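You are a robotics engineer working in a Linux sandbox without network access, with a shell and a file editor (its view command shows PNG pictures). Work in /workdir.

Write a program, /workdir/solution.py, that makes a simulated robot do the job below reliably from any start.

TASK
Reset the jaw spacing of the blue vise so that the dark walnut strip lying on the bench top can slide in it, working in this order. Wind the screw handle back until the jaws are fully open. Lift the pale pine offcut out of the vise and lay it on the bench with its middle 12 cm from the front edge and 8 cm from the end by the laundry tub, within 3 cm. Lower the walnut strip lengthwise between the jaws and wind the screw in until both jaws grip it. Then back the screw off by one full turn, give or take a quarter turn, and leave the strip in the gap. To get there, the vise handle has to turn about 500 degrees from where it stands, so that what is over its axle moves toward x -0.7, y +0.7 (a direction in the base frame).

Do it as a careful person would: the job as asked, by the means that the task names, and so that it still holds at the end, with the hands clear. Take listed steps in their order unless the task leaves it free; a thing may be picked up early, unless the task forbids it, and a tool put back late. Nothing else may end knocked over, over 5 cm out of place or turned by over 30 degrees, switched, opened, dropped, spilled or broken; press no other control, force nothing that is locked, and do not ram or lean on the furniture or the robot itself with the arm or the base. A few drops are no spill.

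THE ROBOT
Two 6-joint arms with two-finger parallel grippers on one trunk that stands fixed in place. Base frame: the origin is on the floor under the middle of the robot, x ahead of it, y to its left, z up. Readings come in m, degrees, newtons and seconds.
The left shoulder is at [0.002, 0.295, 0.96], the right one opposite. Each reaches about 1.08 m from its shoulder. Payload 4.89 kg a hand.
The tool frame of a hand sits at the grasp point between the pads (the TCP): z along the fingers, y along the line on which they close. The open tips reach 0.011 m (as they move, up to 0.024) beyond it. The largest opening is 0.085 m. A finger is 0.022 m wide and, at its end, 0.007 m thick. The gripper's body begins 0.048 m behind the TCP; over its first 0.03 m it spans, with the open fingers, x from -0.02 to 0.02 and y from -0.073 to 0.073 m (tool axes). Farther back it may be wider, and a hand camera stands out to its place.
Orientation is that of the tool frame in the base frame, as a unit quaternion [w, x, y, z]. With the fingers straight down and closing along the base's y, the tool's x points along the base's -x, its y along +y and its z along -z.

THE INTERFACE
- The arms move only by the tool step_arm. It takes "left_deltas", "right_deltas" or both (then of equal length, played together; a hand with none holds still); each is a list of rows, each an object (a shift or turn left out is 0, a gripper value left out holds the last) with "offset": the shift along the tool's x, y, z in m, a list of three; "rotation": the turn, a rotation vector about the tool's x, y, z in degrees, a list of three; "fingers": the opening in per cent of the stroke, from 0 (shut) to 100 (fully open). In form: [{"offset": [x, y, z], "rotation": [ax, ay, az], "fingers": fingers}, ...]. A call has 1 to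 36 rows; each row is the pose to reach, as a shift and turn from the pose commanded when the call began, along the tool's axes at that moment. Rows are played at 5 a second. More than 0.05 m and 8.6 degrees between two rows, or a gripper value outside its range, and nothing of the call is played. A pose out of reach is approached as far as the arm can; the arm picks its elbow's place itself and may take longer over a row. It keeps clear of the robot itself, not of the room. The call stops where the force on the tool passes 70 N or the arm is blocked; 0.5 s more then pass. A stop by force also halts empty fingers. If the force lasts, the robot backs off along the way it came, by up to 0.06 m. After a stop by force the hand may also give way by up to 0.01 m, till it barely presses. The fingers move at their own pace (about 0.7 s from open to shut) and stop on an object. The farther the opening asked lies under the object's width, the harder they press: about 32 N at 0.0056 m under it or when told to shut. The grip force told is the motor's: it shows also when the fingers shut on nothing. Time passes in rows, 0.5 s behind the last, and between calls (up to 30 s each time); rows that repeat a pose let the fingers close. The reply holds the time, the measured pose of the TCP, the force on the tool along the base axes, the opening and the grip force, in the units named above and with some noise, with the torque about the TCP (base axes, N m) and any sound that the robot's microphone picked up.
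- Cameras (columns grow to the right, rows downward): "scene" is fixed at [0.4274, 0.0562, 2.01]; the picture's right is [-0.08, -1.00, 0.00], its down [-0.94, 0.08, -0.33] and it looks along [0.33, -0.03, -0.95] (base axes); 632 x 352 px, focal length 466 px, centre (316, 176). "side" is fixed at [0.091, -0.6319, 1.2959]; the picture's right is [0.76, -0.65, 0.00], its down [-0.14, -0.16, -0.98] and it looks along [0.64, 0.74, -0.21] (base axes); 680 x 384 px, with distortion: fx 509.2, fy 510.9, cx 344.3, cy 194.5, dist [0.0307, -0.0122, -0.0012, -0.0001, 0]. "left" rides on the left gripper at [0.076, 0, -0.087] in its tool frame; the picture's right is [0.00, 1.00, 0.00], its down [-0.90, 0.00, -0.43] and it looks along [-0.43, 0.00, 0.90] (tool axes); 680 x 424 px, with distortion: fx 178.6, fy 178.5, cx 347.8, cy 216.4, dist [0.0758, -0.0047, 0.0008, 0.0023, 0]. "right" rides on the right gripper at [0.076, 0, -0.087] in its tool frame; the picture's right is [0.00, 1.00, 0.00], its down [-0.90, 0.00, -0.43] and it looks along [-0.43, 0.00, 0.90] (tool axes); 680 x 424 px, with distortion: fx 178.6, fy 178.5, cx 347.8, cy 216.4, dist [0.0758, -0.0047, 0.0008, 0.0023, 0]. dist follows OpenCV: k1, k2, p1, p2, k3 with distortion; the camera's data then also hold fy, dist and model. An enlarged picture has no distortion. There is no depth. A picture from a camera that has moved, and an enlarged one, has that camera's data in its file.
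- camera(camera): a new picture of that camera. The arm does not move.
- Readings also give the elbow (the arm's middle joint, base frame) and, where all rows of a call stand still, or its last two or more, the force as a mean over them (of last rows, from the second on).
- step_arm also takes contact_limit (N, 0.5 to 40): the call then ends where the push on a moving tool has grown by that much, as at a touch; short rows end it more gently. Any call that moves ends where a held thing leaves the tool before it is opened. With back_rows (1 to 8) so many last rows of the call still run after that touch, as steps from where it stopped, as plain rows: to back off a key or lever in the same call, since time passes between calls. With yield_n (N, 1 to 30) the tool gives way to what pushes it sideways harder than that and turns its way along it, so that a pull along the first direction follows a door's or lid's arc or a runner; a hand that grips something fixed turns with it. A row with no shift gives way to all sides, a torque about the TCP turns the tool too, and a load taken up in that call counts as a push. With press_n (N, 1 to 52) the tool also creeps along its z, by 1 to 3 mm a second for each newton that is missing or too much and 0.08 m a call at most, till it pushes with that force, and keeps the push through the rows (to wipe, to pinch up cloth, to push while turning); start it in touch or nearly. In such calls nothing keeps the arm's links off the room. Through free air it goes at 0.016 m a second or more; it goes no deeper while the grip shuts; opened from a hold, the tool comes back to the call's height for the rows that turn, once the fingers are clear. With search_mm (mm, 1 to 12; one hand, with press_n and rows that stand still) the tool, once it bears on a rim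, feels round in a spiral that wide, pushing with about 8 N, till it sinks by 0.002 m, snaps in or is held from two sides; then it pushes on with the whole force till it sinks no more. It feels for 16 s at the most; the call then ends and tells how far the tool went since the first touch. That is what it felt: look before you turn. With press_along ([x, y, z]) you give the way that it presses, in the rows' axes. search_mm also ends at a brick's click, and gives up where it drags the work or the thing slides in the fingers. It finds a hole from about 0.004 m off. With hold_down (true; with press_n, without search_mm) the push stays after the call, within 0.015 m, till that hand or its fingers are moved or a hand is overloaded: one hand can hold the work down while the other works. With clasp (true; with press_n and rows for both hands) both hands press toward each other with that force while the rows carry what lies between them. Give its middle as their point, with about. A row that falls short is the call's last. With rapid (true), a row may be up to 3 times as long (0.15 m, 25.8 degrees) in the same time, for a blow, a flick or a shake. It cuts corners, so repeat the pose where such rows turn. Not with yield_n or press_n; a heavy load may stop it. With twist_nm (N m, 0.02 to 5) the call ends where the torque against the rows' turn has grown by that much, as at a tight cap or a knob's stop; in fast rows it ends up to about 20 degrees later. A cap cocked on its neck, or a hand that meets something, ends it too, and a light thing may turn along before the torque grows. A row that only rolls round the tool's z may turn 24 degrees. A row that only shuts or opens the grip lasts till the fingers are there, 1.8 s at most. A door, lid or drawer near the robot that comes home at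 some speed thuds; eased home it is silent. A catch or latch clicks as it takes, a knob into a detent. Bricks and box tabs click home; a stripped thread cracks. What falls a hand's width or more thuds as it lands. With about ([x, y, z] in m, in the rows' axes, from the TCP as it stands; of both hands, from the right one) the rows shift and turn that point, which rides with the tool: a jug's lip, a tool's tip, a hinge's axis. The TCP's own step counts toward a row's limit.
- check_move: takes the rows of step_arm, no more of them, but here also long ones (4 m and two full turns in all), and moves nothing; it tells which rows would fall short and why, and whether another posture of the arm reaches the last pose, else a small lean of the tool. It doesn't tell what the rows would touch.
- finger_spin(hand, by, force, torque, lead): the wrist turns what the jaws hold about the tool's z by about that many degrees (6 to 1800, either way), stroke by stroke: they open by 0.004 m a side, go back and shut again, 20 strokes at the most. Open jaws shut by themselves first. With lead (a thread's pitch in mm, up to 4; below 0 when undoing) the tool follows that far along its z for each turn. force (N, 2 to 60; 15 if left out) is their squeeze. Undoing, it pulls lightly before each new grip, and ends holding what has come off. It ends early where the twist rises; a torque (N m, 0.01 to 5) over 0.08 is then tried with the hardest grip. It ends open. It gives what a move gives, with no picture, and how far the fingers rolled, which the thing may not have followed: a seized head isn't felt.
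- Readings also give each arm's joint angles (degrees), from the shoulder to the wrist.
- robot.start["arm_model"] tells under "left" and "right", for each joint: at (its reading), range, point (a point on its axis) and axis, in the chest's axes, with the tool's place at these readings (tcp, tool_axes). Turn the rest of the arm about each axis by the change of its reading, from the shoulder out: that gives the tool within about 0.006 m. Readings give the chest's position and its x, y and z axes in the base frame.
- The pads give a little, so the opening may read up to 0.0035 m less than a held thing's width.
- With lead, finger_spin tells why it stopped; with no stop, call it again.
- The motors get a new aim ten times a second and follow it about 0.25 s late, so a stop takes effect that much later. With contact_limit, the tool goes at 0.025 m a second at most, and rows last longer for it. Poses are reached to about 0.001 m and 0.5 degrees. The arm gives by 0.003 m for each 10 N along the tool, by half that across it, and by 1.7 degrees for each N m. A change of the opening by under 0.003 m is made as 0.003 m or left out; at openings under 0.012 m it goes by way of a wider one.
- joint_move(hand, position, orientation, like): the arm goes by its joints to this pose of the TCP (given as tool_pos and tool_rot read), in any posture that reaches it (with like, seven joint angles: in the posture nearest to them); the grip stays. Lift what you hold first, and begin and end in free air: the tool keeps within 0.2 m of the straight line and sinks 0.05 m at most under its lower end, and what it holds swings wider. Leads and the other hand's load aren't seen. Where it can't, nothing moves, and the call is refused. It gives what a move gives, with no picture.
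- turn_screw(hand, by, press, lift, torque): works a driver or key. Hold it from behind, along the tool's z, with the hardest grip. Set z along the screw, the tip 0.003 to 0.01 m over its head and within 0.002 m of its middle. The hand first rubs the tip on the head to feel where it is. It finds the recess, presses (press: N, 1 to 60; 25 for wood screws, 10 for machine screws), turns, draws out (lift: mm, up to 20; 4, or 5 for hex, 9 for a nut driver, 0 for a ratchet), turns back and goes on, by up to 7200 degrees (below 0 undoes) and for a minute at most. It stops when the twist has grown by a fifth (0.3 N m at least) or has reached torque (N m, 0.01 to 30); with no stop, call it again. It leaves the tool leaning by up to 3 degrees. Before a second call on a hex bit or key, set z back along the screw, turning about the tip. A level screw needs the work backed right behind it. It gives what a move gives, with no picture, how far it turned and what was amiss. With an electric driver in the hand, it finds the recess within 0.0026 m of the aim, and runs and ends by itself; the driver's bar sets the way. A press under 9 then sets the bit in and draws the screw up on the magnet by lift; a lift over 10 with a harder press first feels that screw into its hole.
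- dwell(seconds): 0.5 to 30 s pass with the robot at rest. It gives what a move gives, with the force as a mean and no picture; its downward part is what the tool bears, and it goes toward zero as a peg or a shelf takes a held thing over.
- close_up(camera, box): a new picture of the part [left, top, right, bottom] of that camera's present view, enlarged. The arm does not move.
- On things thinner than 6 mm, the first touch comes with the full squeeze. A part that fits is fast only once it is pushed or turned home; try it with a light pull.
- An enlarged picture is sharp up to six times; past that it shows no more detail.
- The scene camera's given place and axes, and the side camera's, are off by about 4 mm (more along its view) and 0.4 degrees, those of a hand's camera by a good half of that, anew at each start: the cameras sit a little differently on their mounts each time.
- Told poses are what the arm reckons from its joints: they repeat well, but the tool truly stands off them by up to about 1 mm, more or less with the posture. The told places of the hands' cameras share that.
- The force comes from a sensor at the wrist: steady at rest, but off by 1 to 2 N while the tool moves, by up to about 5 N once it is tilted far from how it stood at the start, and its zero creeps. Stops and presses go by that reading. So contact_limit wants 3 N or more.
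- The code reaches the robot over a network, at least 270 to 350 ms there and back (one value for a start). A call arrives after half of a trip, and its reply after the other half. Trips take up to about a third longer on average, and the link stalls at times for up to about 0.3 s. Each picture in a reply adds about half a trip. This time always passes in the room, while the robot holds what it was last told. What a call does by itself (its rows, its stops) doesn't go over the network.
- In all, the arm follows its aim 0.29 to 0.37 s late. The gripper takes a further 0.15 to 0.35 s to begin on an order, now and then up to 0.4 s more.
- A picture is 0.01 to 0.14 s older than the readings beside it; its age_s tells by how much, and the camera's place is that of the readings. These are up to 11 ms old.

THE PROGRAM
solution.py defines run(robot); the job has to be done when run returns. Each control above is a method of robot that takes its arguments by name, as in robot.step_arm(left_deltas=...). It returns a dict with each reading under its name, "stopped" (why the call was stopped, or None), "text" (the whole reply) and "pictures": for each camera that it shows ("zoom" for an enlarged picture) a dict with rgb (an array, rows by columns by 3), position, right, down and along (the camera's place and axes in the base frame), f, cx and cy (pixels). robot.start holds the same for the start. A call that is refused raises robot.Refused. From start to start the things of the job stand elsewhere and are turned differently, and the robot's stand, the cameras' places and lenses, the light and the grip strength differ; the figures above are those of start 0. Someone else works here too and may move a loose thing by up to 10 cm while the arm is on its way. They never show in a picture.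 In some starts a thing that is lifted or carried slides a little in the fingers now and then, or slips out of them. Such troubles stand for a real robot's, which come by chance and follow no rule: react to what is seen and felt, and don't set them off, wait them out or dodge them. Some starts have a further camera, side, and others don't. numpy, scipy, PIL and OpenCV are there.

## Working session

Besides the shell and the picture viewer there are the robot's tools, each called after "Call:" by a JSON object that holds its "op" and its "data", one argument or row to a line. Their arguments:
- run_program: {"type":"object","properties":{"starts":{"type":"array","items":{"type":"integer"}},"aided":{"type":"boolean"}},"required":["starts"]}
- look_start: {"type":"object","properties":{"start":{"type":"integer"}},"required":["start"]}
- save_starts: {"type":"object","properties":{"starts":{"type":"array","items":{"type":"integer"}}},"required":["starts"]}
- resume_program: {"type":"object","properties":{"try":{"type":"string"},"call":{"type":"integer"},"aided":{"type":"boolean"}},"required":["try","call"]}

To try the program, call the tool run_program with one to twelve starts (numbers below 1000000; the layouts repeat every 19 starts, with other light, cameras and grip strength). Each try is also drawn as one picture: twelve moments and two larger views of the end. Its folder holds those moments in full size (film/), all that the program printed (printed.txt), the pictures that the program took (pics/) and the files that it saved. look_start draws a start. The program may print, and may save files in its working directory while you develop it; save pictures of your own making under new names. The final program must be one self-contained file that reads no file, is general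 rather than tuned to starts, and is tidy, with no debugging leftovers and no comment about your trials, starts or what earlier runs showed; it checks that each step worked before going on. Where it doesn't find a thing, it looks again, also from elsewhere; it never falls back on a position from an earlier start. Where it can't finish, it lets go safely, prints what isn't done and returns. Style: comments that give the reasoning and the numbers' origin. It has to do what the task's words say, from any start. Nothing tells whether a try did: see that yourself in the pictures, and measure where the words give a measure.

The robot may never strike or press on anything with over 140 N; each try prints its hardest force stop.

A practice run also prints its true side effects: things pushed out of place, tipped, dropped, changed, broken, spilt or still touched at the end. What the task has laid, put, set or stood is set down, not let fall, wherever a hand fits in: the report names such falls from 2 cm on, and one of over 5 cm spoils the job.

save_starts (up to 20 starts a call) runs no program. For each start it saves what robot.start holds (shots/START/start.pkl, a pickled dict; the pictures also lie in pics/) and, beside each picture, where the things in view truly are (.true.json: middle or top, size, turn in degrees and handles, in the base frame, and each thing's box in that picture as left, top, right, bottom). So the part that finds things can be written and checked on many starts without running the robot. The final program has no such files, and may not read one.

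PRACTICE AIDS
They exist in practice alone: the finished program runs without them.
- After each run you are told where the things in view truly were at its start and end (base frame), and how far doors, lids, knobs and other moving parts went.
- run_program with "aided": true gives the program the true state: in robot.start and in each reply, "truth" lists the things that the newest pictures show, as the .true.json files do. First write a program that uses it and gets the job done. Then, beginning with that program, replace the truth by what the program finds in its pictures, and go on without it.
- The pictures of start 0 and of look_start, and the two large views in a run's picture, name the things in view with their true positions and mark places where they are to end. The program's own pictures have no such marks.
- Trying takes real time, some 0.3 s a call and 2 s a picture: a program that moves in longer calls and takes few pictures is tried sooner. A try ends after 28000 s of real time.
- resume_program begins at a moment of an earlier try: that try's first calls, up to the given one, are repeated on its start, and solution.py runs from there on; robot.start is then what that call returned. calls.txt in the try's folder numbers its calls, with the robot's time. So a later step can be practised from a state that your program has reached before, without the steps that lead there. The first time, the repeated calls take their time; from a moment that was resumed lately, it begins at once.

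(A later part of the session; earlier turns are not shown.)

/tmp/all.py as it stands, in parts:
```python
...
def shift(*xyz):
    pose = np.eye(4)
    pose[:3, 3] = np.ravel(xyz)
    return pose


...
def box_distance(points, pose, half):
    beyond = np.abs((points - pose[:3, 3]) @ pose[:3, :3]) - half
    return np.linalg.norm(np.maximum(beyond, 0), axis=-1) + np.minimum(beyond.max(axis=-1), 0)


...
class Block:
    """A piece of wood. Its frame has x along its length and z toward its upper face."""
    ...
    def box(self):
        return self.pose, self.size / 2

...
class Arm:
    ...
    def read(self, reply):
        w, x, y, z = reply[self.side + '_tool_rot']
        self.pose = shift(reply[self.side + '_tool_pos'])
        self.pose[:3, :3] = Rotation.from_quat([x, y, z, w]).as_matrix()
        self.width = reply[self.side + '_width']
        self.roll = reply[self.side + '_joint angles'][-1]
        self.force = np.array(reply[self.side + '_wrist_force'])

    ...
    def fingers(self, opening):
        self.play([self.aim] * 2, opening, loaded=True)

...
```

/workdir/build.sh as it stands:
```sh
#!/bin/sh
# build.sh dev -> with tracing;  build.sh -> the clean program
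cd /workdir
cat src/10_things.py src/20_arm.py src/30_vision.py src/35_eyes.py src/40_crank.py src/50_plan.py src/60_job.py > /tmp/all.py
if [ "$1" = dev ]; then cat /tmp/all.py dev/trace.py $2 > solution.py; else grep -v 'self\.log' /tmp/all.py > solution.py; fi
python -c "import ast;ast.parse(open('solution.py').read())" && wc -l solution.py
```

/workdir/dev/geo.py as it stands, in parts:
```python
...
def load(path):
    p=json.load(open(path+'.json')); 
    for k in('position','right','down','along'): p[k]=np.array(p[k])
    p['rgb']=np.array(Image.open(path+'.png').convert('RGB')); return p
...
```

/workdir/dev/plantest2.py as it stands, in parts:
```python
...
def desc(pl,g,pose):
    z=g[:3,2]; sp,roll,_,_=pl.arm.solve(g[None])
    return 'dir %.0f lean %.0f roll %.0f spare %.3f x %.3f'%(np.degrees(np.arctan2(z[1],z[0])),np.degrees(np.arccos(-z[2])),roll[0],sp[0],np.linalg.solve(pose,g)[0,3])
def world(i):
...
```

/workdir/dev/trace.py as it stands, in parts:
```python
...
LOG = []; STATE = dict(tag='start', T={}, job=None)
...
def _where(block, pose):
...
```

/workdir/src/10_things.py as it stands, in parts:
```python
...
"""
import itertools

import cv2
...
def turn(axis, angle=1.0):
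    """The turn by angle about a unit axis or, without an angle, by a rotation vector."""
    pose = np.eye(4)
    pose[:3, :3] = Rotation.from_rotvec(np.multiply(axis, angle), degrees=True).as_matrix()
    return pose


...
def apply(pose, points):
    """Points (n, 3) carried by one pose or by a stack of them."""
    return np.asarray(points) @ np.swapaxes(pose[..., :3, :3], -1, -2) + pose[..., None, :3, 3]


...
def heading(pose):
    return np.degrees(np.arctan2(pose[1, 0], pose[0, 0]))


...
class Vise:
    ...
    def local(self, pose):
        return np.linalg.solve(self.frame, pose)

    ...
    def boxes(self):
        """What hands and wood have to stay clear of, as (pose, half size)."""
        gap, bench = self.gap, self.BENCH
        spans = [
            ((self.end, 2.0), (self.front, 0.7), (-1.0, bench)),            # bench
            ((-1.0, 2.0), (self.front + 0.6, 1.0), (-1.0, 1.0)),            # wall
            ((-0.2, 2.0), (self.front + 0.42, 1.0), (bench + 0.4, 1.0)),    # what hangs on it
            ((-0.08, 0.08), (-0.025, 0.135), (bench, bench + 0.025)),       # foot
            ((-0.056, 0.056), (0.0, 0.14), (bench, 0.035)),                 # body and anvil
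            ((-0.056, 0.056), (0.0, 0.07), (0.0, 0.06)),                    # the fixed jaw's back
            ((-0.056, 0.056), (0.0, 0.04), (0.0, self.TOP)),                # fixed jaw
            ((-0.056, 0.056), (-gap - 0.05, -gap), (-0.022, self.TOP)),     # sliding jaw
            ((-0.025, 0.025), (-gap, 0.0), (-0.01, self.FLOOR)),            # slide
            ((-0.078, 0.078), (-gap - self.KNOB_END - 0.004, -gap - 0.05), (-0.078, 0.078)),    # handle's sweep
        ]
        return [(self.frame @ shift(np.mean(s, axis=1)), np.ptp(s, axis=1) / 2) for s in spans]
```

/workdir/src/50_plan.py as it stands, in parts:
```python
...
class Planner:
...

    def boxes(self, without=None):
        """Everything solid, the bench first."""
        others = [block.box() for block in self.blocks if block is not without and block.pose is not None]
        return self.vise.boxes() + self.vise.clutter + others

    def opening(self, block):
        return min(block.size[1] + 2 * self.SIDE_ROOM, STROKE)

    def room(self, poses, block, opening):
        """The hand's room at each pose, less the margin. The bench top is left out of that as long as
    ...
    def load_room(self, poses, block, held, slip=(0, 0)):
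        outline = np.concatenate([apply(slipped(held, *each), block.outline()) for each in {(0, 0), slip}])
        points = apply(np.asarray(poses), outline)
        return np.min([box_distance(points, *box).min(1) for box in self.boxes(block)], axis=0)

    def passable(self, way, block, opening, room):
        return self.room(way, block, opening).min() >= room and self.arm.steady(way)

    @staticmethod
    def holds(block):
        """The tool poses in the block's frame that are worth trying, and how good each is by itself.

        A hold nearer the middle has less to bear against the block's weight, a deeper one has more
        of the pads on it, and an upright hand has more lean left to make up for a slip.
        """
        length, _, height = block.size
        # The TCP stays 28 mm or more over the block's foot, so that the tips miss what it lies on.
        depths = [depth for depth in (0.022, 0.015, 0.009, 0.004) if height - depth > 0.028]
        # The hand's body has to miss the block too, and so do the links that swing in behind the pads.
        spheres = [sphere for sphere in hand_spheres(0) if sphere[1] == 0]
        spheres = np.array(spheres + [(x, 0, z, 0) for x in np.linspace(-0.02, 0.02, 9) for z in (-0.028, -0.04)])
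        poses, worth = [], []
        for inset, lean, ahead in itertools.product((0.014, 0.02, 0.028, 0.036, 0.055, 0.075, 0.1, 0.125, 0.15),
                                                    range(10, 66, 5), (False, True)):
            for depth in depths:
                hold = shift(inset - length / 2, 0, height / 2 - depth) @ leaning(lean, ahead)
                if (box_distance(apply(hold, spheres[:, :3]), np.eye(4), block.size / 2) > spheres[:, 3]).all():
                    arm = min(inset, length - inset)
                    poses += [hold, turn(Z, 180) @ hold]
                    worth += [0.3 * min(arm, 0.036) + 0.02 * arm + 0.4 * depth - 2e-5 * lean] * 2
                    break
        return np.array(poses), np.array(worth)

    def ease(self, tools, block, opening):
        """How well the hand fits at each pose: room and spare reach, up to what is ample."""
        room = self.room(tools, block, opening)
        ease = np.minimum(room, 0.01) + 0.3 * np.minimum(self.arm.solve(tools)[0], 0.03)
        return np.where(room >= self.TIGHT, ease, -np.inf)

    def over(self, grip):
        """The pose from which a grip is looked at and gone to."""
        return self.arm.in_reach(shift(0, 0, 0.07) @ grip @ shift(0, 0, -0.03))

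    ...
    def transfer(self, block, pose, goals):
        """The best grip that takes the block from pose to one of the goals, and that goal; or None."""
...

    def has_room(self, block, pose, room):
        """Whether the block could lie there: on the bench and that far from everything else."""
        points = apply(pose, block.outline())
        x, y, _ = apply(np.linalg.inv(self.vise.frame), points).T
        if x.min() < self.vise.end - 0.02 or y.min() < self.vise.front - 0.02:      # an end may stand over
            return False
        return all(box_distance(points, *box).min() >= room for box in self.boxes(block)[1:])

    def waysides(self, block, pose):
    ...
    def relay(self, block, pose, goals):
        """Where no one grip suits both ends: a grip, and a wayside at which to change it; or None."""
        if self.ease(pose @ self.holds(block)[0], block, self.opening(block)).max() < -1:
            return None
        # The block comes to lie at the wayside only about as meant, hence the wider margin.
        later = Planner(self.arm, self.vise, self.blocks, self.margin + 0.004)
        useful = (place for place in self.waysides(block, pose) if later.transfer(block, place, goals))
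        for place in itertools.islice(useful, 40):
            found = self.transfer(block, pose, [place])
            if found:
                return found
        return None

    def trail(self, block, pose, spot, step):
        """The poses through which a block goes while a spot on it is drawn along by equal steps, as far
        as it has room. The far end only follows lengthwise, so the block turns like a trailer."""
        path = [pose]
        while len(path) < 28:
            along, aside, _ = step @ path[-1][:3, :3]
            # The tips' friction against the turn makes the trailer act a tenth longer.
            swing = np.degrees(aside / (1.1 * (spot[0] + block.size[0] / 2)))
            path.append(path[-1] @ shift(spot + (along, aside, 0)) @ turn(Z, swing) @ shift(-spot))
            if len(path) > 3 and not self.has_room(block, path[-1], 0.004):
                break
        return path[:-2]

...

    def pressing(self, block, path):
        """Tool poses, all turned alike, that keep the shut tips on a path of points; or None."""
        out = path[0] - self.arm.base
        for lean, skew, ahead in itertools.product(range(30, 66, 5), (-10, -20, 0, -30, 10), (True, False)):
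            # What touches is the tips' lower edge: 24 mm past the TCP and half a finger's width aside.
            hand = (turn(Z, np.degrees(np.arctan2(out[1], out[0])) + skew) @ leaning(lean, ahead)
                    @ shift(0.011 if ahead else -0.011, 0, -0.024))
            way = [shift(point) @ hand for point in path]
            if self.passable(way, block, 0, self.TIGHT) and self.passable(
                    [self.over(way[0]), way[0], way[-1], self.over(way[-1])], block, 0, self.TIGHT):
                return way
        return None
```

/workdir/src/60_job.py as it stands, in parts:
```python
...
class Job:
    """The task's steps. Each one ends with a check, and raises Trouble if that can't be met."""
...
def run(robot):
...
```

```bash
cd /workdir; python - <<'EOF'
def sub(path, a, b):
    s = open(path).read(); assert s.count(a) == 1, (path, a, s.count(a)); open(path, 'w').write(s.replace(a, b))
sub('src/10_things.py', '''            ((-0.056, 0.056), (0.0, 0.14), (bench, 0.035)),                 # body and anvil
            ((-0.056, 0.056), (0.0, 0.07), (0.0, 0.06)),                    # the fixed jaw's back
''', '''            ((-0.04, 0.04), (0.0, 0.135), (bench, 0.036)),                  # body and anvil
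            ((-0.056, 0.056), (0.0, 0.088), (0.0, 0.04)),                   # the fixed jaw's sloping back,
            ((-0.056, 0.056), (0.0, 0.07), (0.0, 0.06)),                    # in two steps
''')
EOF
cat > dev/t23.py <<'EOF'
import sys; sys.path.insert(0,'/workdir/dev')
from plantest2 import *
arm,vise,pine,block,pls,G=world(4); self=pls[1]; pose=block.pose
length, _, height = block.size
for inset, end, bearing in itertools.product((0.02, 0.045), (0,), range(-105, 0, 10)):
    spot, frame = np.array([length / 2 - inset, 0, height / 2]), pose @ turn(Z, end)
    path = self.trail(block, frame, spot, 0.008 * (frame @ turn(Z, bearing))[:3, 0])
    print(inset,end,bearing,len(path))
    for count in range(len(path),6,-2)[:3]:
        p=path[:count]; way=self.pressing(block, apply(np.array(p), [spot])[:, 0]); L=vise.local(p[-1])
        print('    ',count,L[:2,3].round(3),round(heading(L)%180),way and desc(self,way[0],pose),[self.transfer(block,p[k],G) is not None for k in(-3,-2,-1)])
EOF
python dev/t23.py
```

```text
0.02 0 -105 2
0.02 0 -95 4
0.02 0 -85 8
     8 [-0.079  0.29 ] 96 dir -28 lean 40 roll 164 spare 0.010 x 0.079 [False, False, False]
0.02 0 -75 11
     11 [-0.086  0.268] 91 dir -28 lean 40 roll 164 spare 0.010 x 0.079 [False, False, False]
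     9 [-0.079  0.277] 95 dir -28 lean 40 roll 164 spare 0.010 x 0.079 [False, False, False]
     7 [-0.072  0.286] 99 dir -28 lean 40 roll 164 spare 0.010 x 0.079 [False, False, False]
0.02 0 -65 13
     13 [-0.086  0.246] 90 dir -28 lean 40 roll 164 spare 0.010 x 0.079 [False, False, False]
     11 [-0.08   0.258] 93 dir -28 lean 40 roll 164 spare 0.010 x 0.079 [False, False, False]
     9 [-0.073  0.269] 96 dir -28 lean 40 roll 164 spare 0.010 x 0.079 [False, False, False]
0.02 0 -55 11
     11 [-0.072  0.249] 95 dir -28 lean 40 roll 164 spare 0.010 x 0.079 [False, False, False]
     9 [-0.067  0.262] 98 dir -28 lean 40 roll 164 spare 0.010 x 0.079 [False, False, False]
     7 [-0.063  0.274] 101 dir -28 lean 40 roll 164 spare 0.010 x 0.079 [False, False, False]
0.02 0 -45 10
     10 [-0.062  0.249] 99 dir -28 lean 40 roll 164 spare 0.010 x 0.079 [False, False, False]
     8 [-0.059  0.263] 102 dir -28 lean 40 roll 164 spare 0.010 x 0.079 [False, False, False]
0.02 0 -35 9
     9 [-0.053  0.252] 103 dir -28 lean 45 roll 165 spare 0.025 x 0.079 [False, False, False]
     7 [-0.052  0.267] 105 dir -28 lean 45 roll 165 spare 0.025 x 0.079 [False, False, False]
0.02 0 -25 9
     9 [-0.045  0.25 ] 105 dir -38 lean 45 roll 155 spare 0.018 x 0.078 [False, False, False]
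     7 [-0.046  0.265] 107 dir -38 lean 45 roll 155 spare 0.018 x 0.078 [False, False, False]
0.02 0 -15 9
     9 [-0.038  0.249] 108 dir -48 lean 45 roll 145 spare 0.007 x 0.076 [False, False, False]
     7 [-0.041  0.264] 109 dir -38 lean 45 roll 155 spare 0.018 x 0.078 [False, False, False]
0.02 0 -5 9
     9 [-0.03  0.25] 111 dir -48 lean 50 roll 147 spare 0.018 x 0.075 [False, False, False]
     7 [-0.035  0.265] 111 dir -48 lean 45 roll 145 spare 0.007 x 0.076 [False, False, False]
0.045 0 -105 2
0.045 0 -95 4
0.045 0 -85 8
     8 [-0.084  0.289] 94 dir -27 lean 40 roll 164 spare 0.008 x 0.055 [False, False, False]
0.045 0 -75 10
     10 [-0.088  0.271] 90 dir -27 lean 40 roll 164 spare 0.008 x 0.055 [False, False, False]
     8 [-0.08   0.281] 95 dir -27 lean 40 roll 164 spare 0.008 x 0.055 [False, False, False]
0.045 0 -65 13
     13 [-0.092  0.244] 87 dir -27 lean 40 roll 164 spare 0.008 x 0.055 [False, False, False]
     11 [-0.085  0.256] 90 dir -27 lean 40 roll 164 spare 0.008 x 0.055 [False, False, False]
     9 [-0.078  0.268] 94 dir -27 lean 40 roll 164 spare 0.008 x 0.055 [False, False, False]
0.045 0 -55 11
     11 [-0.077  0.247] 93 dir -27 lean 40 roll 164 spare 0.008 x 0.055 [False, False, False]
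     9 [-0.071  0.26 ] 96 dir -27 lean 40 roll 164 spare 0.008 x 0.055 [False, False, False]
     7 [-0.066  0.273] 100 dir -27 lean 40 roll 164 spare 0.008 x 0.055 [False, False, False]
0.045 0 -45 10
     10 [-0.065  0.248] 97 dir -27 lean 40 roll 164 spare 0.008 x 0.055 [False, False, False]
     8 [-0.062  0.262] 100 dir -27 lean 40 roll 164 spare 0.008 x 0.055 [False, False, False]
0.045 0 -35 9
     9 [-0.055  0.251] 101 dir -27 lean 40 roll 164 spare 0.008 x 0.055 [False, False, False]
     7 [-0.054  0.266] 104 dir -27 lean 40 roll 164 spare 0.008 x 0.055 [False, False, False]
0.045 0 -25 9
     9 [-0.047  0.249] 104 dir -27 lean 40 roll 164 spare 0.008 x 0.055 [False, False, False]
     7 [-0.048  0.264] 106 dir -27 lean 40 roll 164 spare 0.008 x 0.055 [False, False, False]
0.045 0 -15 9
     9 [-0.039  0.248] 107 dir -37 lean 45 roll 156 spare 0.016 x 0.053 [False, False, False]
     7 [-0.042  0.264] 108 dir -27 lean 45 roll 165 spare 0.023 x 0.054 [False, False, False]
0.045 0 -5 9
     9 [-0.031  0.25 ] 110 dir -37 lean 50 roll 157 spare 0.028 x 0.052 [False, False, False]
     7 [-0.036  0.265] 111 dir -37 lean 45 roll 156 spare 0.016 x 0.053 [False, False, False]
```

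```bash
cd /workdir; python - <<'EOF'
s = open('src/50_plan.py').read()
a = s.index('    def trail('); b = s.index('    def pressing(')
s = s[:a] + '''    def trail(self, block, pose, spot, step, nudge):
        """The poses through which a block goes while a spot on it is drawn along by equal steps, as far
        as it has room. The far end only follows lengthwise, so the block turns like a trailer."""
        path = [pose]
        while len(path) < 28:
            along, aside, _ = step @ path[-1][:3, :3]
            # The tips' friction against the turn makes the trailer act a tenth longer.
            swing = np.degrees(aside / (1.1 * (spot[0] + block.size[0] / 2)))
            path.append(path[-1] @ shift(spot + (along, aside, 0)) @ turn(Z, swing) @ shift(-spot))
            if len(path) > 3 and not self.has_room(block, path[-1], 0.004, nudge):
                break
        return path[:-2]

    def drag(self, block, pose, goals):
        """For a block that lies across the arm's line too far out for any grip: the shortest drag by
        the shut fingertips, pressed on one end, that brings it in reach. Returns the tool's poses, or
        None. Only if nothing else will do may the block nudge a tool aside, by 15 mm at most."""
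        length, _, height = block.size
        for onward, nudge, stride in ((self.transfer, 0, 1), (self.transfer, 0.015, 1), (self.relay, 0.015, 5)):
            options = []
            for inset, end, bearing in itertools.product((0.02, 0.045), (0, 180), range(-105, 106, 15)):
                spot, frame = np.array([length / 2 - inset, 0, height / 2]), pose @ turn(Z, end)
                path = self.trail(block, frame, spot, 0.008 * (frame @ turn(Z, bearing))[:3, 0], nudge)
                options += [(count + 200 * inset, path[:count], spot) for count in range(len(path), 6, -2)]
            for _, path, spot in sorted(options, key=lambda option: option[0])[::stride]:
                # Tried two steps short, since the drag only comes out about as meant.
                way = self.can_grip(block, path[-3]) and self.pressing(block, apply(np.array(path), [spot])[:, 0])
                if way and onward(block, path[-3], goals):
                    return way
        return None

''' + s[b:]
def sub(a,b):
    global s
    assert s.count(a)==1,a
    s=s.replace(a,b)
sub('''    def has_room(self, block, pose, room):
        """Whether the block could lie there: on the bench and that far from everything else."""
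''','''    def has_room(self, block, pose, room, nudge=0):
        """Whether the block could lie there: on the bench and that far from everything else, once the
        loose tools have given way by nudge."""
''')
sub('''        return all(box_distance(points, *box).min() >= room for box in self.boxes(block)[1:])
''','''        return all(box_distance(points, *box).min() >= room for box in self.boxes(block, nudge)[1:])
''')
sub('''    def boxes(self, without=None):
        """Everything solid, the bench first."""
        others = [block.box() for block in self.blocks if block is not without and block.pose is not None]
        return self.vise.boxes() + self.vise.clutter + others
''','''    def boxes(self, without=None, nudge=0):
        """Everything solid, the bench first."""
        others = [block.box() for block in self.blocks if block is not without and block.pose is not None]
        return self.vise.boxes() + [(pose, half - (nudge, nudge, 0)) for pose, half in self.vise.clutter] + others
''')
sub('''        if self.ease(pose @ self.holds(block)[0], block, self.opening(block)).max() < -1:
            return None
''','''        if not self.can_grip(block, pose):
            return None
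''')
sub('''    def over(self, grip):''','''    def can_grip(self, block, pose):
        return self.ease(pose @ self.holds(block)[0], block, self.opening(block)).max() > -1

    def over(self, grip):''')
open('src/50_plan.py', 'w').write(s)
EOF
timeout 500 python dev/plantest2.py 1 0 4 5 15 23 42; python - <<'EOF'
import sys; sys.path.insert(0,'/workdir/dev')
from plantest2 import *
import cProfile,pstats
arm,vise,pine,block,pls,G=world(4)
cProfile.run('pls[0].drag(block,block.pose,G)','/tmp/p'); pstats.Stats('/tmp/p').sort_stats('cumtime').print_stats(14)
EOF
```

```text
 0 0  x -0.089 y 0.313 h 104 R 1.024 | drag m0.003 dir -27 lean 30 roll 162 spare 0.018 x 0.080 steps 9 0.9s
 4 0  x -0.051 y 0.310 h 112 R 1.055 | drag m0.003 dir -28 lean 40 roll 164 spare 0.010 x 0.079 steps 14 5.8s
 5 0  x -0.117 y 0.306 h 96 R 0.996 | drag m0.003 dir -26 lean 30 roll 162 spare 0.056 x 0.081 steps 7 0.5s
15 0  x -0.078 y 0.277 h 136 R 1.015 | drag m0.003 dir -20 lean 30 roll 162 spare 0.023 x 0.081 steps 7 0.7s
23 0  x -0.051 y 0.310 h 112 R 1.055 | drag m0.003 dir -28 lean 40 roll 164 spare 0.010 x 0.079 steps 14 5.8s
42 0  x -0.051 y 0.310 h 112 R 1.055 | drag m0.003 dir -28 lean 40 roll 164 spare 0.010 x 0.079 steps 14 5.8s
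Sun Dec 27 03:53:38 2026    /tmp/p

         5994385 function calls in 7.849 seconds

   Ordered by: cumulative time
   List reduced from 161 to 14 due to restriction <14>

   ncalls  tottime  percall  cumtime  percall filename:lineno(function)
        1    0.000    0.000    7.849    7.849 {built-in method builtins.exec}
        1    0.000    0.000    7.849    7.849 <string>:1(<module>)
        1    0.003    0.003    7.849    7.849 <string>:775(drag)
      300    0.018    0.000    6.749    0.022 <string>:645(can_grip)
      301    0.651    0.002    5.951    0.020 <string>:614(holds)
   225897    1.700    0.000    2.179    0.000 <string>:41(turn)
   110669    1.007    0.000    2.013    0.000 <string>:96(box_distance)
    87311    0.169    0.000    1.846    0.000 <string>:72(leaning)
      120    0.022    0.000    0.946    0.008 <string>:762(trail)
     1353    0.009    0.000    0.885    0.001 <string>:729(has_room)
      309    0.008    0.000    0.823    0.003 <string>:639(ease)
   401421    0.756    0.000    0.756    0.000 {method 'reduce' of 'numpy.ufunc' objects}
      337    0.012    0.000    0.728    0.002 <string>:595(room)
```

```bash
cd /workdir; python - <<'EOF'
s = open('src/50_plan.py').read()
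def sub(a,b,n=1):
    global s
    assert s.count(a)==n,(a,s.count(a))
    s=s.replace(a,b)
sub('''    @staticmethod
    def holds(block):
        """The tool poses in the block's frame''','''    @staticmethod
    @functools.cache
    def holds(length, width, height):
        """The tool poses in a block's frame''')
sub('''        length, _, height = block.size
        # The TCP stays''','''        half = np.array([length, width, height]) / 2
        # The TCP stays''')
sub("np.eye(4), block.size / 2) > spheres[:, 3])","np.eye(4), half) > spheres[:, 3])")
sub("self.holds(block)","self.holds(*block.size)",2)
open('src/50_plan.py', 'w').write(s)
s=open('src/10_things.py').read(); sub('import itertools\n','import functools\nimport itertools\n'); open('src/10_things.py','w').write(s)
EOF
(timeout 560 python dev/plantest2.py 16 0 1 2 3 5 6 7 8 9 > /tmp/p1.txt &  timeout 560 python dev/plantest2.py 16 4 10 11 12 13 14 15 16 17 18 > /tmp/p2.txt; wait); cat /tmp/p1.txt /tmp/p2.txt | awk -F'|' '{split($2,a," "); c[a[1]]++} END{for(k in c) print k,c[k]}'; grep -h NONE /tmp/p1.txt /tmp/p2.txt
```

```text
NONE 14
drag 61
relay 14
transfer 215
 0 11  x -0.018 y 0.382 h 104 R 1.121 | NONE 33.3s
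 4 1  x 0.018 y 0.342 h 112 R 1.130 | NONE 12.9s
 4 2  x -0.007 y 0.342 h 112 R 1.109 | NONE 13.3s
 4 3  x 0.002 y 0.284 h 112 R 1.088 | NONE 10.3s
 4 4  x 0.026 y 0.309 h 112 R 1.121 | NONE 12.6s
 4 5  x 0.022 y 0.323 h 112 R 1.124 | NONE 13.4s
 4 6  x 0.002 y 0.354 h 112 R 1.123 | NONE 12.9s
 4 7  x 0.029 y 0.364 h 112 R 1.151 | NONE 11.8s
 4 9  x 0.022 y 0.341 h 112 R 1.133 | NONE 13.7s
 4 10  x 0.018 y 0.314 h 112 R 1.117 | NONE 14.2s
 4 12  x 0.024 y 0.329 h 112 R 1.129 | NONE 12.2s
 4 13  x 0.009 y 0.289 h 112 R 1.096 | NONE 12.0s
 4 14  x 0.008 y 0.351 h 112 R 1.126 | NONE 13.7s
 4 15  x 0.018 y 0.323 h 112 R 1.120 | NONE 13.6s
```

```bash
cd /workdir; ./build.sh dev; grep -n "left the tool" -B3 -A2 runs/023_start10/calls.txt | cut -c1-260; sed -n 1,5p runs/023_start10/calls.txt | cut -c1-250; ls runs/023_start10/film
```

```text
1731 solution.py
1 0.2 s camera
2 7.2 s step_arm
3 7.5 s camera
4 12.3 s step_arm
5 12.7 s camera
00_0s.png
01_22s.png
02_47s.png
03_80s.png
04_106s.png
05_138s.png
06_176s.png
07_221s.png
08_281s.png
09_366s.png
10_453s.png
11_515s.png
```

Call:
{"op": "run_program", "data": {
  "starts": [4,0,5,15],
  "aided": true
}}

```text
start 4: the program ran to its end; ended at 445 s after 168 calls; force stops 0; side effects: none; picture: runs/024_start4/film.png
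truly, at the start (base frame, m): vise handle middle [0.813, -0.161, 0.96], turned to 499.8 degrees (shut 0.0, open 2820.0); pine offcut middle [0.887, -0.103, 1.03], turned 135.0 degrees; machine bench front top [1.86, -0.969, 0.9], turned 135.0 degrees; walnut offcut middle [1.084, 0.166, 0.919], turned -113.0 degrees
truly, at the end (base frame, m): vise handle middle [0.817, -0.171, 0.985], turned to 265.9 degrees (shut 0.0, open 2820.0); pine offcut middle [0.829, 0.079, 0.93], turned 75.0 degrees; machine bench front top [1.86, -0.969, 0.9], turned 135.0 degrees; walnut offcut middle [0.882, -0.107, 1.019], turned 135.0 degrees; vise jaws top [0.884, -0.106, 1.0], turned -45.0 degrees
truly, parts that move: vise handle turns from 0 (shut) to 2820 (open) degrees: 499.8 at the start, -0 to 625 on the way, 265.9 at the end; vise jaw slides from 0 (shut) to 47 (open) mm: 8.3 at the start, -0 to 10.4 on the way, 4.4 at the end; third adjustable wrench jaw slides from 0 (shut) to 27 (open) mm: 0 at the start, 0 to 0 on the way, 0 at the end; second caliper slider slides from 0 (shut) to 130 (open) mm: -0 at the start, -0 to -0 on the way, -0 at the end; air filter fan turns from 0 (shut) to 360 (open) degrees: -0 at the start, -0 to -0 on the way, -0 at the end; air filter speed dial turns from 0 (shut) to 120 (open) degrees: -0 at the start, -0 to -0 on the way, -0 at the end
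51, 0.57], [90, 0.049, 0.0], [90, 0.099, 0.0]] 1.7s
   [14] find walnut (-0.049 0.313 -0.051 h-68.5 p-0.0) ERR [ -0.6   2.6  -1.3] [  0.0  -0.0  -0.5] tilt 0 [[0, -0.051, 0.93]] 0.6s
   [15] find walnut (-0.050 0.313 -0.051 h-68.5 p0.0) ERR [ -1.5   1.8  -1.3] [ -0.0   0.0  -0.4] tilt 0 [[0, -0.051, 0.93]] 0.6s
   stop left stopped in row 7 (left hand): the force on the tool changed by as much as was asked; the commanded pose now lies on the row's line, as far along as the tool got
 draw_in
   [16] find pine (-0.169 0.069 -0.040 h-60.2 p-0.0) ERR [  0.6   0.9  -1.3] [ -0.0  -0.0  -0.1] tilt 0 [[0, -0.04, 0.72]] 0.9s
   [16] find walnut (-0.106 0.282 -0.051 h-94.0 p0.0) ERR [ -1.4   2.6  -1.3] [ -0.0   0.0   0.0] tilt 0 [[0, -0.051, 0.93]] 0.6s
   [17] find walnut (-0.107 0.282 -0.051 h-93.4 p0.0) ERR [ -1.4   1.1  -1.3] [  0.0   0.0   0.6] tilt 0 [[0, -0.051, 0.96]] 0.7s
   [18] find walnut (-0.107 0.282 -0.051 h-93.5 p0.0) ERR [ -1.6   1.5  -1.3] [ -0.0   0.0   0.6] tilt 0 [[0, -0.051, 0.95]] 0.7s
 pick walnut True width 0.0380 grip [ 86.0   0.4  10.0] [-175.6   0.9  38.9]
   [19] slip walnut [0. 0.] (-0.173 0.250 0.144 h-93.5 p-0.1) ERR [ -0.9   0.3  -1.5] [  0.0  -0.1  -0.4] tilt 0 [["slip", 0.96, 0.96, 12]] 0.6s
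   [20] slip walnut [0. 0.] (-0.001 -0.026 0.143 h179.8 p0.1) ERR [ -1.4   0.6  -1.3] [ -0.2   0.1  -0.2] tilt 0 [["slip", 0.84, 0.84, 14]] 0.7s
 carry (0.000 -0.025 0.049 h180.0 p-0.0) 1.4s
 lower True [ -0.3  -0.3   0.3] [ -0.1   0.6   0.2]
 put True
   [21] find pine (-0.169 0.069 -0.040 h-60.3 p-0.0) ERR [  1.1   0.9  -1.3] [  0.0  -0.0  -0.2] tilt 0 [[0, -0.04, 0.73]] 0.9s
   [21] find walnut (0.001 -0.025 0.049 h-179.5 p0.0) ERR [ -2.7   0.6  -1.3] [  0.0   0.0   0.6] tilt 0 [[0, 0.049, 0.9]] 0.6s
== clamp
 take True width 0.0168 force [-5.9  1.7 -0.6]
   stop right stopped in row 4 (right hand): the force on the tool changed by as much as was asked; the commanded pose now lies on the row's line, as far along as the tool got
   blocked? True -265.0
 wind blocked uvz 0.7007 0.5729 0.9687 h 0.08 gap 38.9 ang -265.0
== back_off
 take True width 0.0165 force [-7.2  3.1 -0.9]
 wind there uvz 0.7007 0.5729 0.9687 h 0.08 gap 44.9 ang 94.2
 knob True 94.2
== review
== stand_down
   [25] find pine (-0.169 0.069 -0.040 h-60.3 p-0.0) ERR [  1.0   1.3  -1.3] [  0.0  -0.0  -0.2] tilt 0 [[0, -0.04, 0.96]] 0.7s
   [25] find walnut (-0.000 -0.025 0.049 h179.3 p-0.0) ERR [ -1.0   0.0  -1.3] [ -0.0  -0.0  -0.6] tilt 0 [[0, 0.049, 0.95]] 0.4s
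== stand_down

start 0: the program ran to its end; ended at 479 s after 189 calls; force stops 0; side effects: none; picture: runs/024_start0/film.png
truly, at the start (base frame, m): vise handle middle [0.813, -0.161, 0.96], turned to 499.8 degrees (shut 0.0, open 2820.0); pine offcut middle [0.887, -0.103, 1.03], turned 135.0 degrees; walnut offcut middle [1.059, 0.195, 0.919], turned -121.0 degrees
truly, at the end (base frame, m): vise handle middle [0.817, -0.171, 0.985], turned to 265.0 degrees (shut 0.0, open 2820.0); pine offcut middle [0.828, 0.077, 0.93], turned 75.0 degrees; walnut offcut middle [0.882, -0.107, 1.019], turned 135.0 degrees; vise jaws top [0.884, -0.106, 1.0], turned -45.0 degrees
truly, parts that move: vise handle turns from 0 (shut) to 2820 (open) degrees: 499.8 at the start, -0 to 624.3 on the way, 265 at the end; vise jaw slides from 0 (shut) to 47 (open) mm: 8.3 at the start, -0 to 10.4 on the way, 4.4 at the end; second caliper slider slides from 0 (shut) to 130 (open) mm: -0 at the start, -0 to -0 on the way, -0 at the end; air filter fan turns from 0 (shut) to 360 (open) degrees: -0 at the start, -0 to -0 on the way, -0 at the end; third adjustable wrench jaw slides from 0 (shut) to 27 (open) mm: 0 at the start, 0 to 0 on the way, 0 at the end; air filter speed dial turns from 0 (shut) to 120 (open) degrees: -0 at the start, -0 to -0 on the way, -0 at the end
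.0  -0.5] tilt 0 [[0, -0.051, 0.95]] 0.5s
   [20] find walnut (-0.127 0.310 -0.051 h-93.2 p-0.0) ERR [ -2.8  -0.2  -0.9] [ -0.0  -0.0  -0.2] tilt 0 [[0, -0.051, 0.95]] 0.6s
   [21] find walnut (-0.127 0.310 -0.051 h-93.2 p0.0) ERR [ -3.4  -0.1  -0.9] [ -0.0   0.0  -0.2] tilt 0 [[0, -0.051, 0.91]] 0.5s
 pick walnut True width 0.0380 grip [ 80.0   0.4  10.0] [175.7  -0.2 -39.0]
   stop left stopped in row 6 (left hand): the held thing left the tool; the commanded pose is now the measured one
 put False
   [22] find pine (-0.169 0.067 -0.040 h-60.5 p-0.0) ERR [ -1.0   0.4  -0.9] [ -0.0  -0.0  -0.5] tilt 0 [[0, -0.04, 0.88]] 0.6s
   [22] find walnut (-0.132 0.303 -0.051 h86.1 p0.0) ERR [  1.5  -0.4  -0.9] [  0.0   0.0   0.1] tilt 0 [[0, -0.051, 0.95]] 0.6s
   [23] find walnut (-0.133 0.303 -0.051 h85.8 p0.0) ERR [  2.0   0.5  -0.9] [  0.0   0.0  -0.1] tilt 0 [[0, -0.051, 0.96]] 0.5s
   [24] find walnut (-0.133 0.304 -0.051 h85.9 p-0.0) ERR [  2.1   0.4  -0.9] [  0.0  -0.0  -0.0] tilt 0 [[0, -0.051, 0.92]] 0.5s
 pick walnut True width 0.0380 grip [-86.0  -1.2  10.0] [  0.0 160.0   0.1]
   [25] slip walnut [0. 0.] (-0.194 0.269 0.144 h86.0 p-0.1) ERR [  1.9   0.4  -1.4] [  0.2  -0.1   0.0] tilt 0 [["slip", 0.72, 0.72, 11]] 0.6s
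   [26] slip walnut [0. 0.] (-0.000 -0.024 0.144 h0.3 p0.0) ERR [  0.3   1.1  -0.7] [  0.0   0.0   0.4] tilt 0 [["slip", 0.67, 0.67, 15]] 0.7s
 carry (-0.000 -0.024 0.049 h0.0 p-0.0) 1.4s
 lower True [ -0.2  -0.7   0.1] [ -0.1  -0.8  -0.1]
 put True
   [27] find pine (-0.169 0.067 -0.040 h-60.5 p-0.0) ERR [ -0.9   0.8  -0.9] [ -0.0  -0.0  -0.4] tilt 0 [[0, -0.04, 0.81]] 0.6s
   [27] find walnut (-0.001 -0.025 0.049 h-0.0 p0.0) ERR [ -0.1   1.2  -0.9] [ -0.0   0.0   0.0] tilt 0 [[0, 0.049, 0.84]] 0.5s
== clamp
 take True width 0.0168 force [-1.1 -1.6  2.2]
   stop right stopped in row 4 (right hand): the force on the tool changed by as much as was asked; the commanded pose now lies on the row's line, as far along as the tool got
   blocked? True -264.3
 wind blocked uvz 0.7000 0.5741 0.9691 h 0.05 gap 38.6 ang -264.3
== back_off
 take True width 0.0164 force [-0.2 -1.1  2.5]
 wind there uvz 0.7000 0.5741 0.9691 h 0.05 gap 44.5 ang 94.6
 knob True 94.6
== review
== stand_down
   [31] find pine (-0.168 0.067 -0.040 h-60.2 p-0.0) ERR [ -0.2   1.0  -0.9] [  0.0  -0.0  -0.2] tilt 0 [[0, -0.04, 0.98]] 0.6s
   [31] find walnut (-0.000 -0.025 0.049 h0.2 p0.0) ERR [  0.4   1.1  -0.9] [  0.0   0.0   0.2] tilt 0 [[0, 0.049, 0.93]] 0.5s
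== stand_down

start 5: the program ran to its end; ended at 463 s after 174 calls; force stops 0; side effects: none; picture: runs/024_start5/film.png
truly, at the start (base frame, m): vise handle middle [0.813, -0.161, 0.96], turned to 499.8 degrees (shut 0.0, open 2820.0); pine offcut middle [0.887, -0.103, 1.03], turned 135.0 degrees; machine bench front top [1.86, -0.969, 0.9], turned 135.0 degrees; walnut offcut middle [1.034, 0.209, 0.919], turned -129.0 degrees
truly, at the end (base frame, m): vise handle middle [0.817, -0.171, 0.985], turned to 265.1 degrees (shut 0.0, open 2820.0); pine offcut middle [0.827, 0.074, 0.93], turned 75.0 degrees; machine bench front top [1.86, -0.969, 0.9], turned 135.0 degrees; walnut offcut middle [0.875, -0.099, 1.019], turned 135.0 degrees; vise jaws top [0.884, -0.106, 1.0], turned -45.0 degrees
truly, parts that move: vise handle turns from 0 (shut) to 2820 (open) degrees: 499.8 at the start, -0 to 624.2 on the way, 265.1 at the end; vise jaw slides from 0 (shut) to 47 (open) mm: 8.3 at the start, -0 to 10.4 on the way, 4.4 at the end; second caliper slider slides from 0 (shut) to 130 (open) mm: -0 at the start, -0 to -0 on the way, -0 at the end; third adjustable wrench jaw slides from 0 (shut) to 27 (open) mm: 0 at the start, 0 to 0 on the way, 0 at the end; air filter fan turns from 0 (shut) to 360 (open) degrees: -0 at the start, -0 to -0 on the way, -0 at the end; air filter speed dial turns from 0 (shut) to 120 (open) degrees: -0 at the start, -0 to -0 on the way, -0 at the end
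.0  -0.0  -0.0] tilt 0 [[0, -0.04, 0.76]] 0.8s
   [16] find walnut (-0.091 0.340 -0.051 h-86.3 p-0.0) ERR [  1.0  -0.7  -1.3] [ -0.0  -0.0  -0.1] tilt 0 [[0, -0.051, 0.89]] 0.6s
   [17] find walnut (-0.090 0.340 -0.051 h-85.6 p-0.0) ERR [  1.5   0.5  -1.3] [ -0.0  -0.0   0.5] tilt 0 [[0, -0.051, 0.89]] 0.6s
   stop left stopped in row 8 (left hand): the force on the tool changed by as much as was asked; the commanded pose now lies on the row's line, as far along as the tool got
 draw_in
   [18] find pine (-0.167 0.064 -0.040 h-60.2 p-0.0) ERR [  0.3  -0.6  -1.3] [ -0.0  -0.0  -0.0] tilt 0 [[0, -0.04, 0.73]] 0.7s
   [18] find walnut (-0.122 0.347 -0.051 h-96.0 p-0.0) ERR [  1.3  -0.1  -1.3] [ -0.0  -0.0   0.2] tilt 0 [[0, -0.051, 0.93]] 0.5s
   [19] find walnut (-0.122 0.349 -0.051 h-96.3 p-0.0) ERR [ -0.9  -0.3  -1.3] [ -0.0  -0.0  -0.2] tilt 0 [[0, -0.051, 0.86]] 0.6s
   [20] find walnut (-0.122 0.350 -0.051 h-96.2 p-0.0) ERR [ -1.6  -0.4  -1.3] [ -0.0  -0.0  -0.1] tilt 0 [[0, -0.051, 0.8]] 0.6s
 pick walnut True width 0.0380 grip [ 80.0   0.2  10.0] [169.1   0.9 -61.6]
   [21] slip walnut [0. 0.] (-0.152 0.329 0.144 h-96.6 p-0.3) ERR [  1.9   1.0  -1.4] [ -0.0  -0.3  -0.5] tilt 0 [["slip", 0.68, 0.68, 9]] 0.5s
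   [22] slip walnut [0. 0.] (-0.012 -0.024 0.144 h-179.7 p0.2) ERR [  1.5   0.6  -1.4] [ -0.0   0.2  -0.6] tilt 0 [["slip", 0.66, 0.66, 17]] 0.8s
 carry (-0.012 -0.024 0.049 h180.0 p-0.0) 1.4s
 lower True [  0.2  -0.1   0.2] [ -0.0   0.8  -0.2]
 put True
   [23] find pine (-0.167 0.064 -0.040 h-60.1 p-0.0) ERR [  0.9  -0.4  -1.3] [ -0.0  -0.0  -0.0] tilt 0 [[0, -0.04, 0.7]] 0.8s
   [23] find walnut (-0.012 -0.024 0.049 h-179.5 p-0.0) ERR [  1.0   0.3  -1.3] [  0.0  -0.0   0.6] tilt 0 [[0, 0.049, 0.81]] 0.5s
== clamp
 take True width 0.0168 force [ 6.4 -2.7 -3.6]
   stop right stopped in row 4 (right hand): the force on the tool changed by as much as was asked; the commanded pose now lies on the row's line, as far along as the tool got
   blocked? True -264.7
 wind blocked uvz 0.6995 0.5725 0.9687 h 0.14 gap 38.4 ang -264.7
== back_off
 take True width 0.0164 force [ 4.3 -1.1 -4. ]
 wind there uvz 0.6995 0.5725 0.9687 h 0.14 gap 44.4 ang 94.3
 knob True 94.3
== review
== stand_down
   [27] find pine (-0.166 0.064 -0.040 h-60.2 p-0.0) ERR [  1.1   0.8  -1.3] [  0.0  -0.0  -0.1] tilt 0 [[0, -0.04, 0.92]] 0.7s
   [27] find walnut (-0.012 -0.025 0.049 h179.4 p-0.0) ERR [  0.8   1.0  -1.3] [ -0.0  -0.0  -0.4] tilt 0 [[0, 0.049, 0.91]] 0.5s
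== stand_down

start 15: the program ran to its end; ended at 429 s after 167 calls; force stops 0; side effects: none; picture: runs/024_start15/film.png
truly, at the start (base frame, m): vise handle middle [0.813, -0.161, 0.96], turned to 499.8 degrees (shut 0.0, open 2820.0); pine offcut middle [0.887, -0.103, 1.03], turned 135.0 degrees; machine bench front top [1.86, -0.969, 0.9], turned 135.0 degrees; walnut offcut middle [1.041, 0.161, 0.919], turned 91.0 degrees
truly, at the end (base frame, m): vise handle middle [0.817, -0.171, 0.985], turned to 265.7 degrees (shut 0.0, open 2820.0); pine offcut middle [0.829, 0.078, 0.93], turned 75.0 degrees; machine bench front top [1.86, -0.969, 0.9], turned 135.0 degrees; walnut offcut middle [0.875, -0.099, 1.019], turned 135.0 degrees; vise jaws top [0.884, -0.106, 1.0], turned -45.0 degrees
truly, parts that move: vise handle turns from 0 (shut) to 2820 (open) degrees: 499.8 at the start, -0 to 624.5 on the way, 265.7 at the end; vise jaw slides from 0 (shut) to 47 (open) mm: 8.3 at the start, -0 to 10.4 on the way, 4.4 at the end; second caliper slider slides from 0 (shut) to 130 (open) mm: -0 at the start, -0 to -0 on the way, -0 at the end; air filter fan turns from 0 (shut) to 360 (open) degrees: -0 at the start, -0 to -0 on the way, -0 at the end; third adjustable wrench jaw slides from 0 (shut) to 27 (open) mm: 0 at the start, 0 to 0 on the way, 0 at the end
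  -0.2   0.7] [ -0.0  -0.0  -0.2] tilt 0 [[0, -0.04, 0.72]] 0.7s
   [14] find walnut (-0.079 0.278 -0.051 h-44.1 p0.0) ERR [ -1.9   0.7   0.7] [ -0.0   0.0  -0.1] tilt 0 [[0, -0.051, 0.96]] 0.5s
   [15] find walnut (-0.079 0.276 -0.051 h-43.3 p0.0) ERR [ -1.2  -1.2   0.7] [  0.0   0.0   0.7] tilt 0 [[0, -0.051, 0.96]] 0.5s
   stop left stopped in row 8 (left hand): the force on the tool changed by as much as was asked; the commanded pose now lies on the row's line, as far along as the tool got
 draw_in
   [16] find pine (-0.169 0.068 -0.040 h-60.2 p-0.0) ERR [ -0.4  -0.1   0.7] [ -0.0  -0.0  -0.2] tilt 0 [[0, -0.04, 0.71]] 0.7s
   [16] find walnut (-0.115 0.258 -0.051 h-38.6 p-0.0) ERR [ -0.8   0.9   0.7] [  0.0  -0.0   0.5] tilt 0 [[0, -0.051, 0.94]] 0.5s
   [17] find walnut (-0.117 0.258 -0.051 h-38.3 p0.0) ERR [ -2.8  -0.7   0.7] [  0.0   0.0   0.7] tilt 0 [[0, -0.051, 0.85]] 0.5s
   [18] find walnut (-0.116 0.258 -0.051 h-38.5 p0.0) ERR [ -2.2   0.2   0.7] [ -0.0   0.0   0.5] tilt 0 [[0, -0.051, 0.81]] 0.6s
 pick walnut True width 0.0380 grip [-80.0   1.1  10.0] [151.6  -0.1  96.6]
   [19] slip walnut [0. 0.] (-0.164 0.224 0.158 h-38.3 p0.3) ERR [ -0.3  -0.3   0.0] [  0.1   0.3   0.7] tilt 0 [["slip", 0.9, 0.9, 19]] 0.9s
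   [20] slip walnut [0. 0.] (-0.012 -0.025 0.146 h-0.2 p-0.2) ERR [ -0.6   0.2   0.8] [ -0.4  -0.2  -0.1] tilt 1 [["slip", 0.95, 0.95, 23]] 1.0s
 carry (-0.012 -0.025 0.049 h0.0 p-0.0) 2.1s
 lower True [  0.1  -0.4  -0.1] [  0.2  -0.6  -0.2]
 put True
   [21] find pine (-0.169 0.068 -0.040 h-60.2 p-0.0) ERR [ -0.6  -0.1   0.7] [  0.0  -0.0  -0.2] tilt 0 [[0, -0.04, 0.71]] 0.7s
   [21] find walnut (-0.012 -0.024 0.049 h0.3 p-0.0) ERR [ -0.3   0.9   0.7] [ -0.0  -0.0   0.4] tilt 0 [[0, 0.049, 0.83]] 0.5s
== clamp
 take True width 0.0168 force [0.9 6.2 1.4]
   stop right stopped in row 4 (right hand): the force on the tool changed by as much as was asked; the commanded pose now lies on the row's line, as far along as the tool got
   blocked? True -265.0
 wind blocked uvz 0.7001 0.5738 0.9707 h 0.02 gap 38.8 ang -265.0
== back_off
 take True width 0.0164 force [0.9 7.8 2.4]
 wind there uvz 0.7001 0.5738 0.9707 h 0.02 gap 44.7 ang 93.8
 knob True 93.8
== review
== stand_down
   [25] find pine (-0.168 0.068 -0.040 h-60.2 p-0.0) ERR [ -0.2   0.7   0.7] [  0.0  -0.0  -0.2] tilt 0 [[0, -0.04, 0.98]] 0.5s
   [25] find walnut (-0.011 -0.025 0.049 h-0.9 p0.0) ERR [  0.5  -0.1   0.7] [  0.0   0.0  -0.9] tilt 0 [[0, 0.049, 0.95]] 0.3s
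== stand_down
```

```bash
cd /workdir; cat > dev/inject.py <<'EOF'


# ================= fault injection
FAULTS = {'pine': 1, 'walnut': 2}
_RNG = []
_move_load = Job.move_load
import sys as _sys
def _faulty(self, way, **options):
    if not _RNG: _RNG.append(np.random.default_rng(LOG[0]['sum'] % 100000))
    f = _sys._getframe(1)
    if f.f_code.co_name == 'carry' and f.f_locals['lifted'] and len(way) > 6 and FAULTS[self.load.colour] > 0:
        FAULTS[self.load.colour] -= 1
        frac = _RNG[0].uniform(*{'pine': (0.05, 0.7), 'walnut': (0.45, 1.0)}[self.load.colour])
        _move_load(self, way[:max(int(frac * len(way)), 1)])
        print(' INJECT drop at %.2f' % frac, _where(Block('', '', (0, 0, 0)), self.load.pose))
        self.left.fingers(0.05); self.left.fingers(0)
        return _move_load(self, [self.left.pose])
    return _move_load(self, way, **options)
Job.move_load = _faulty
Job.clamp = Job.back_off = Job.review = lambda self: None
EOF
./build.sh dev dev/inject.py
```

```text
1751 solution.py
```

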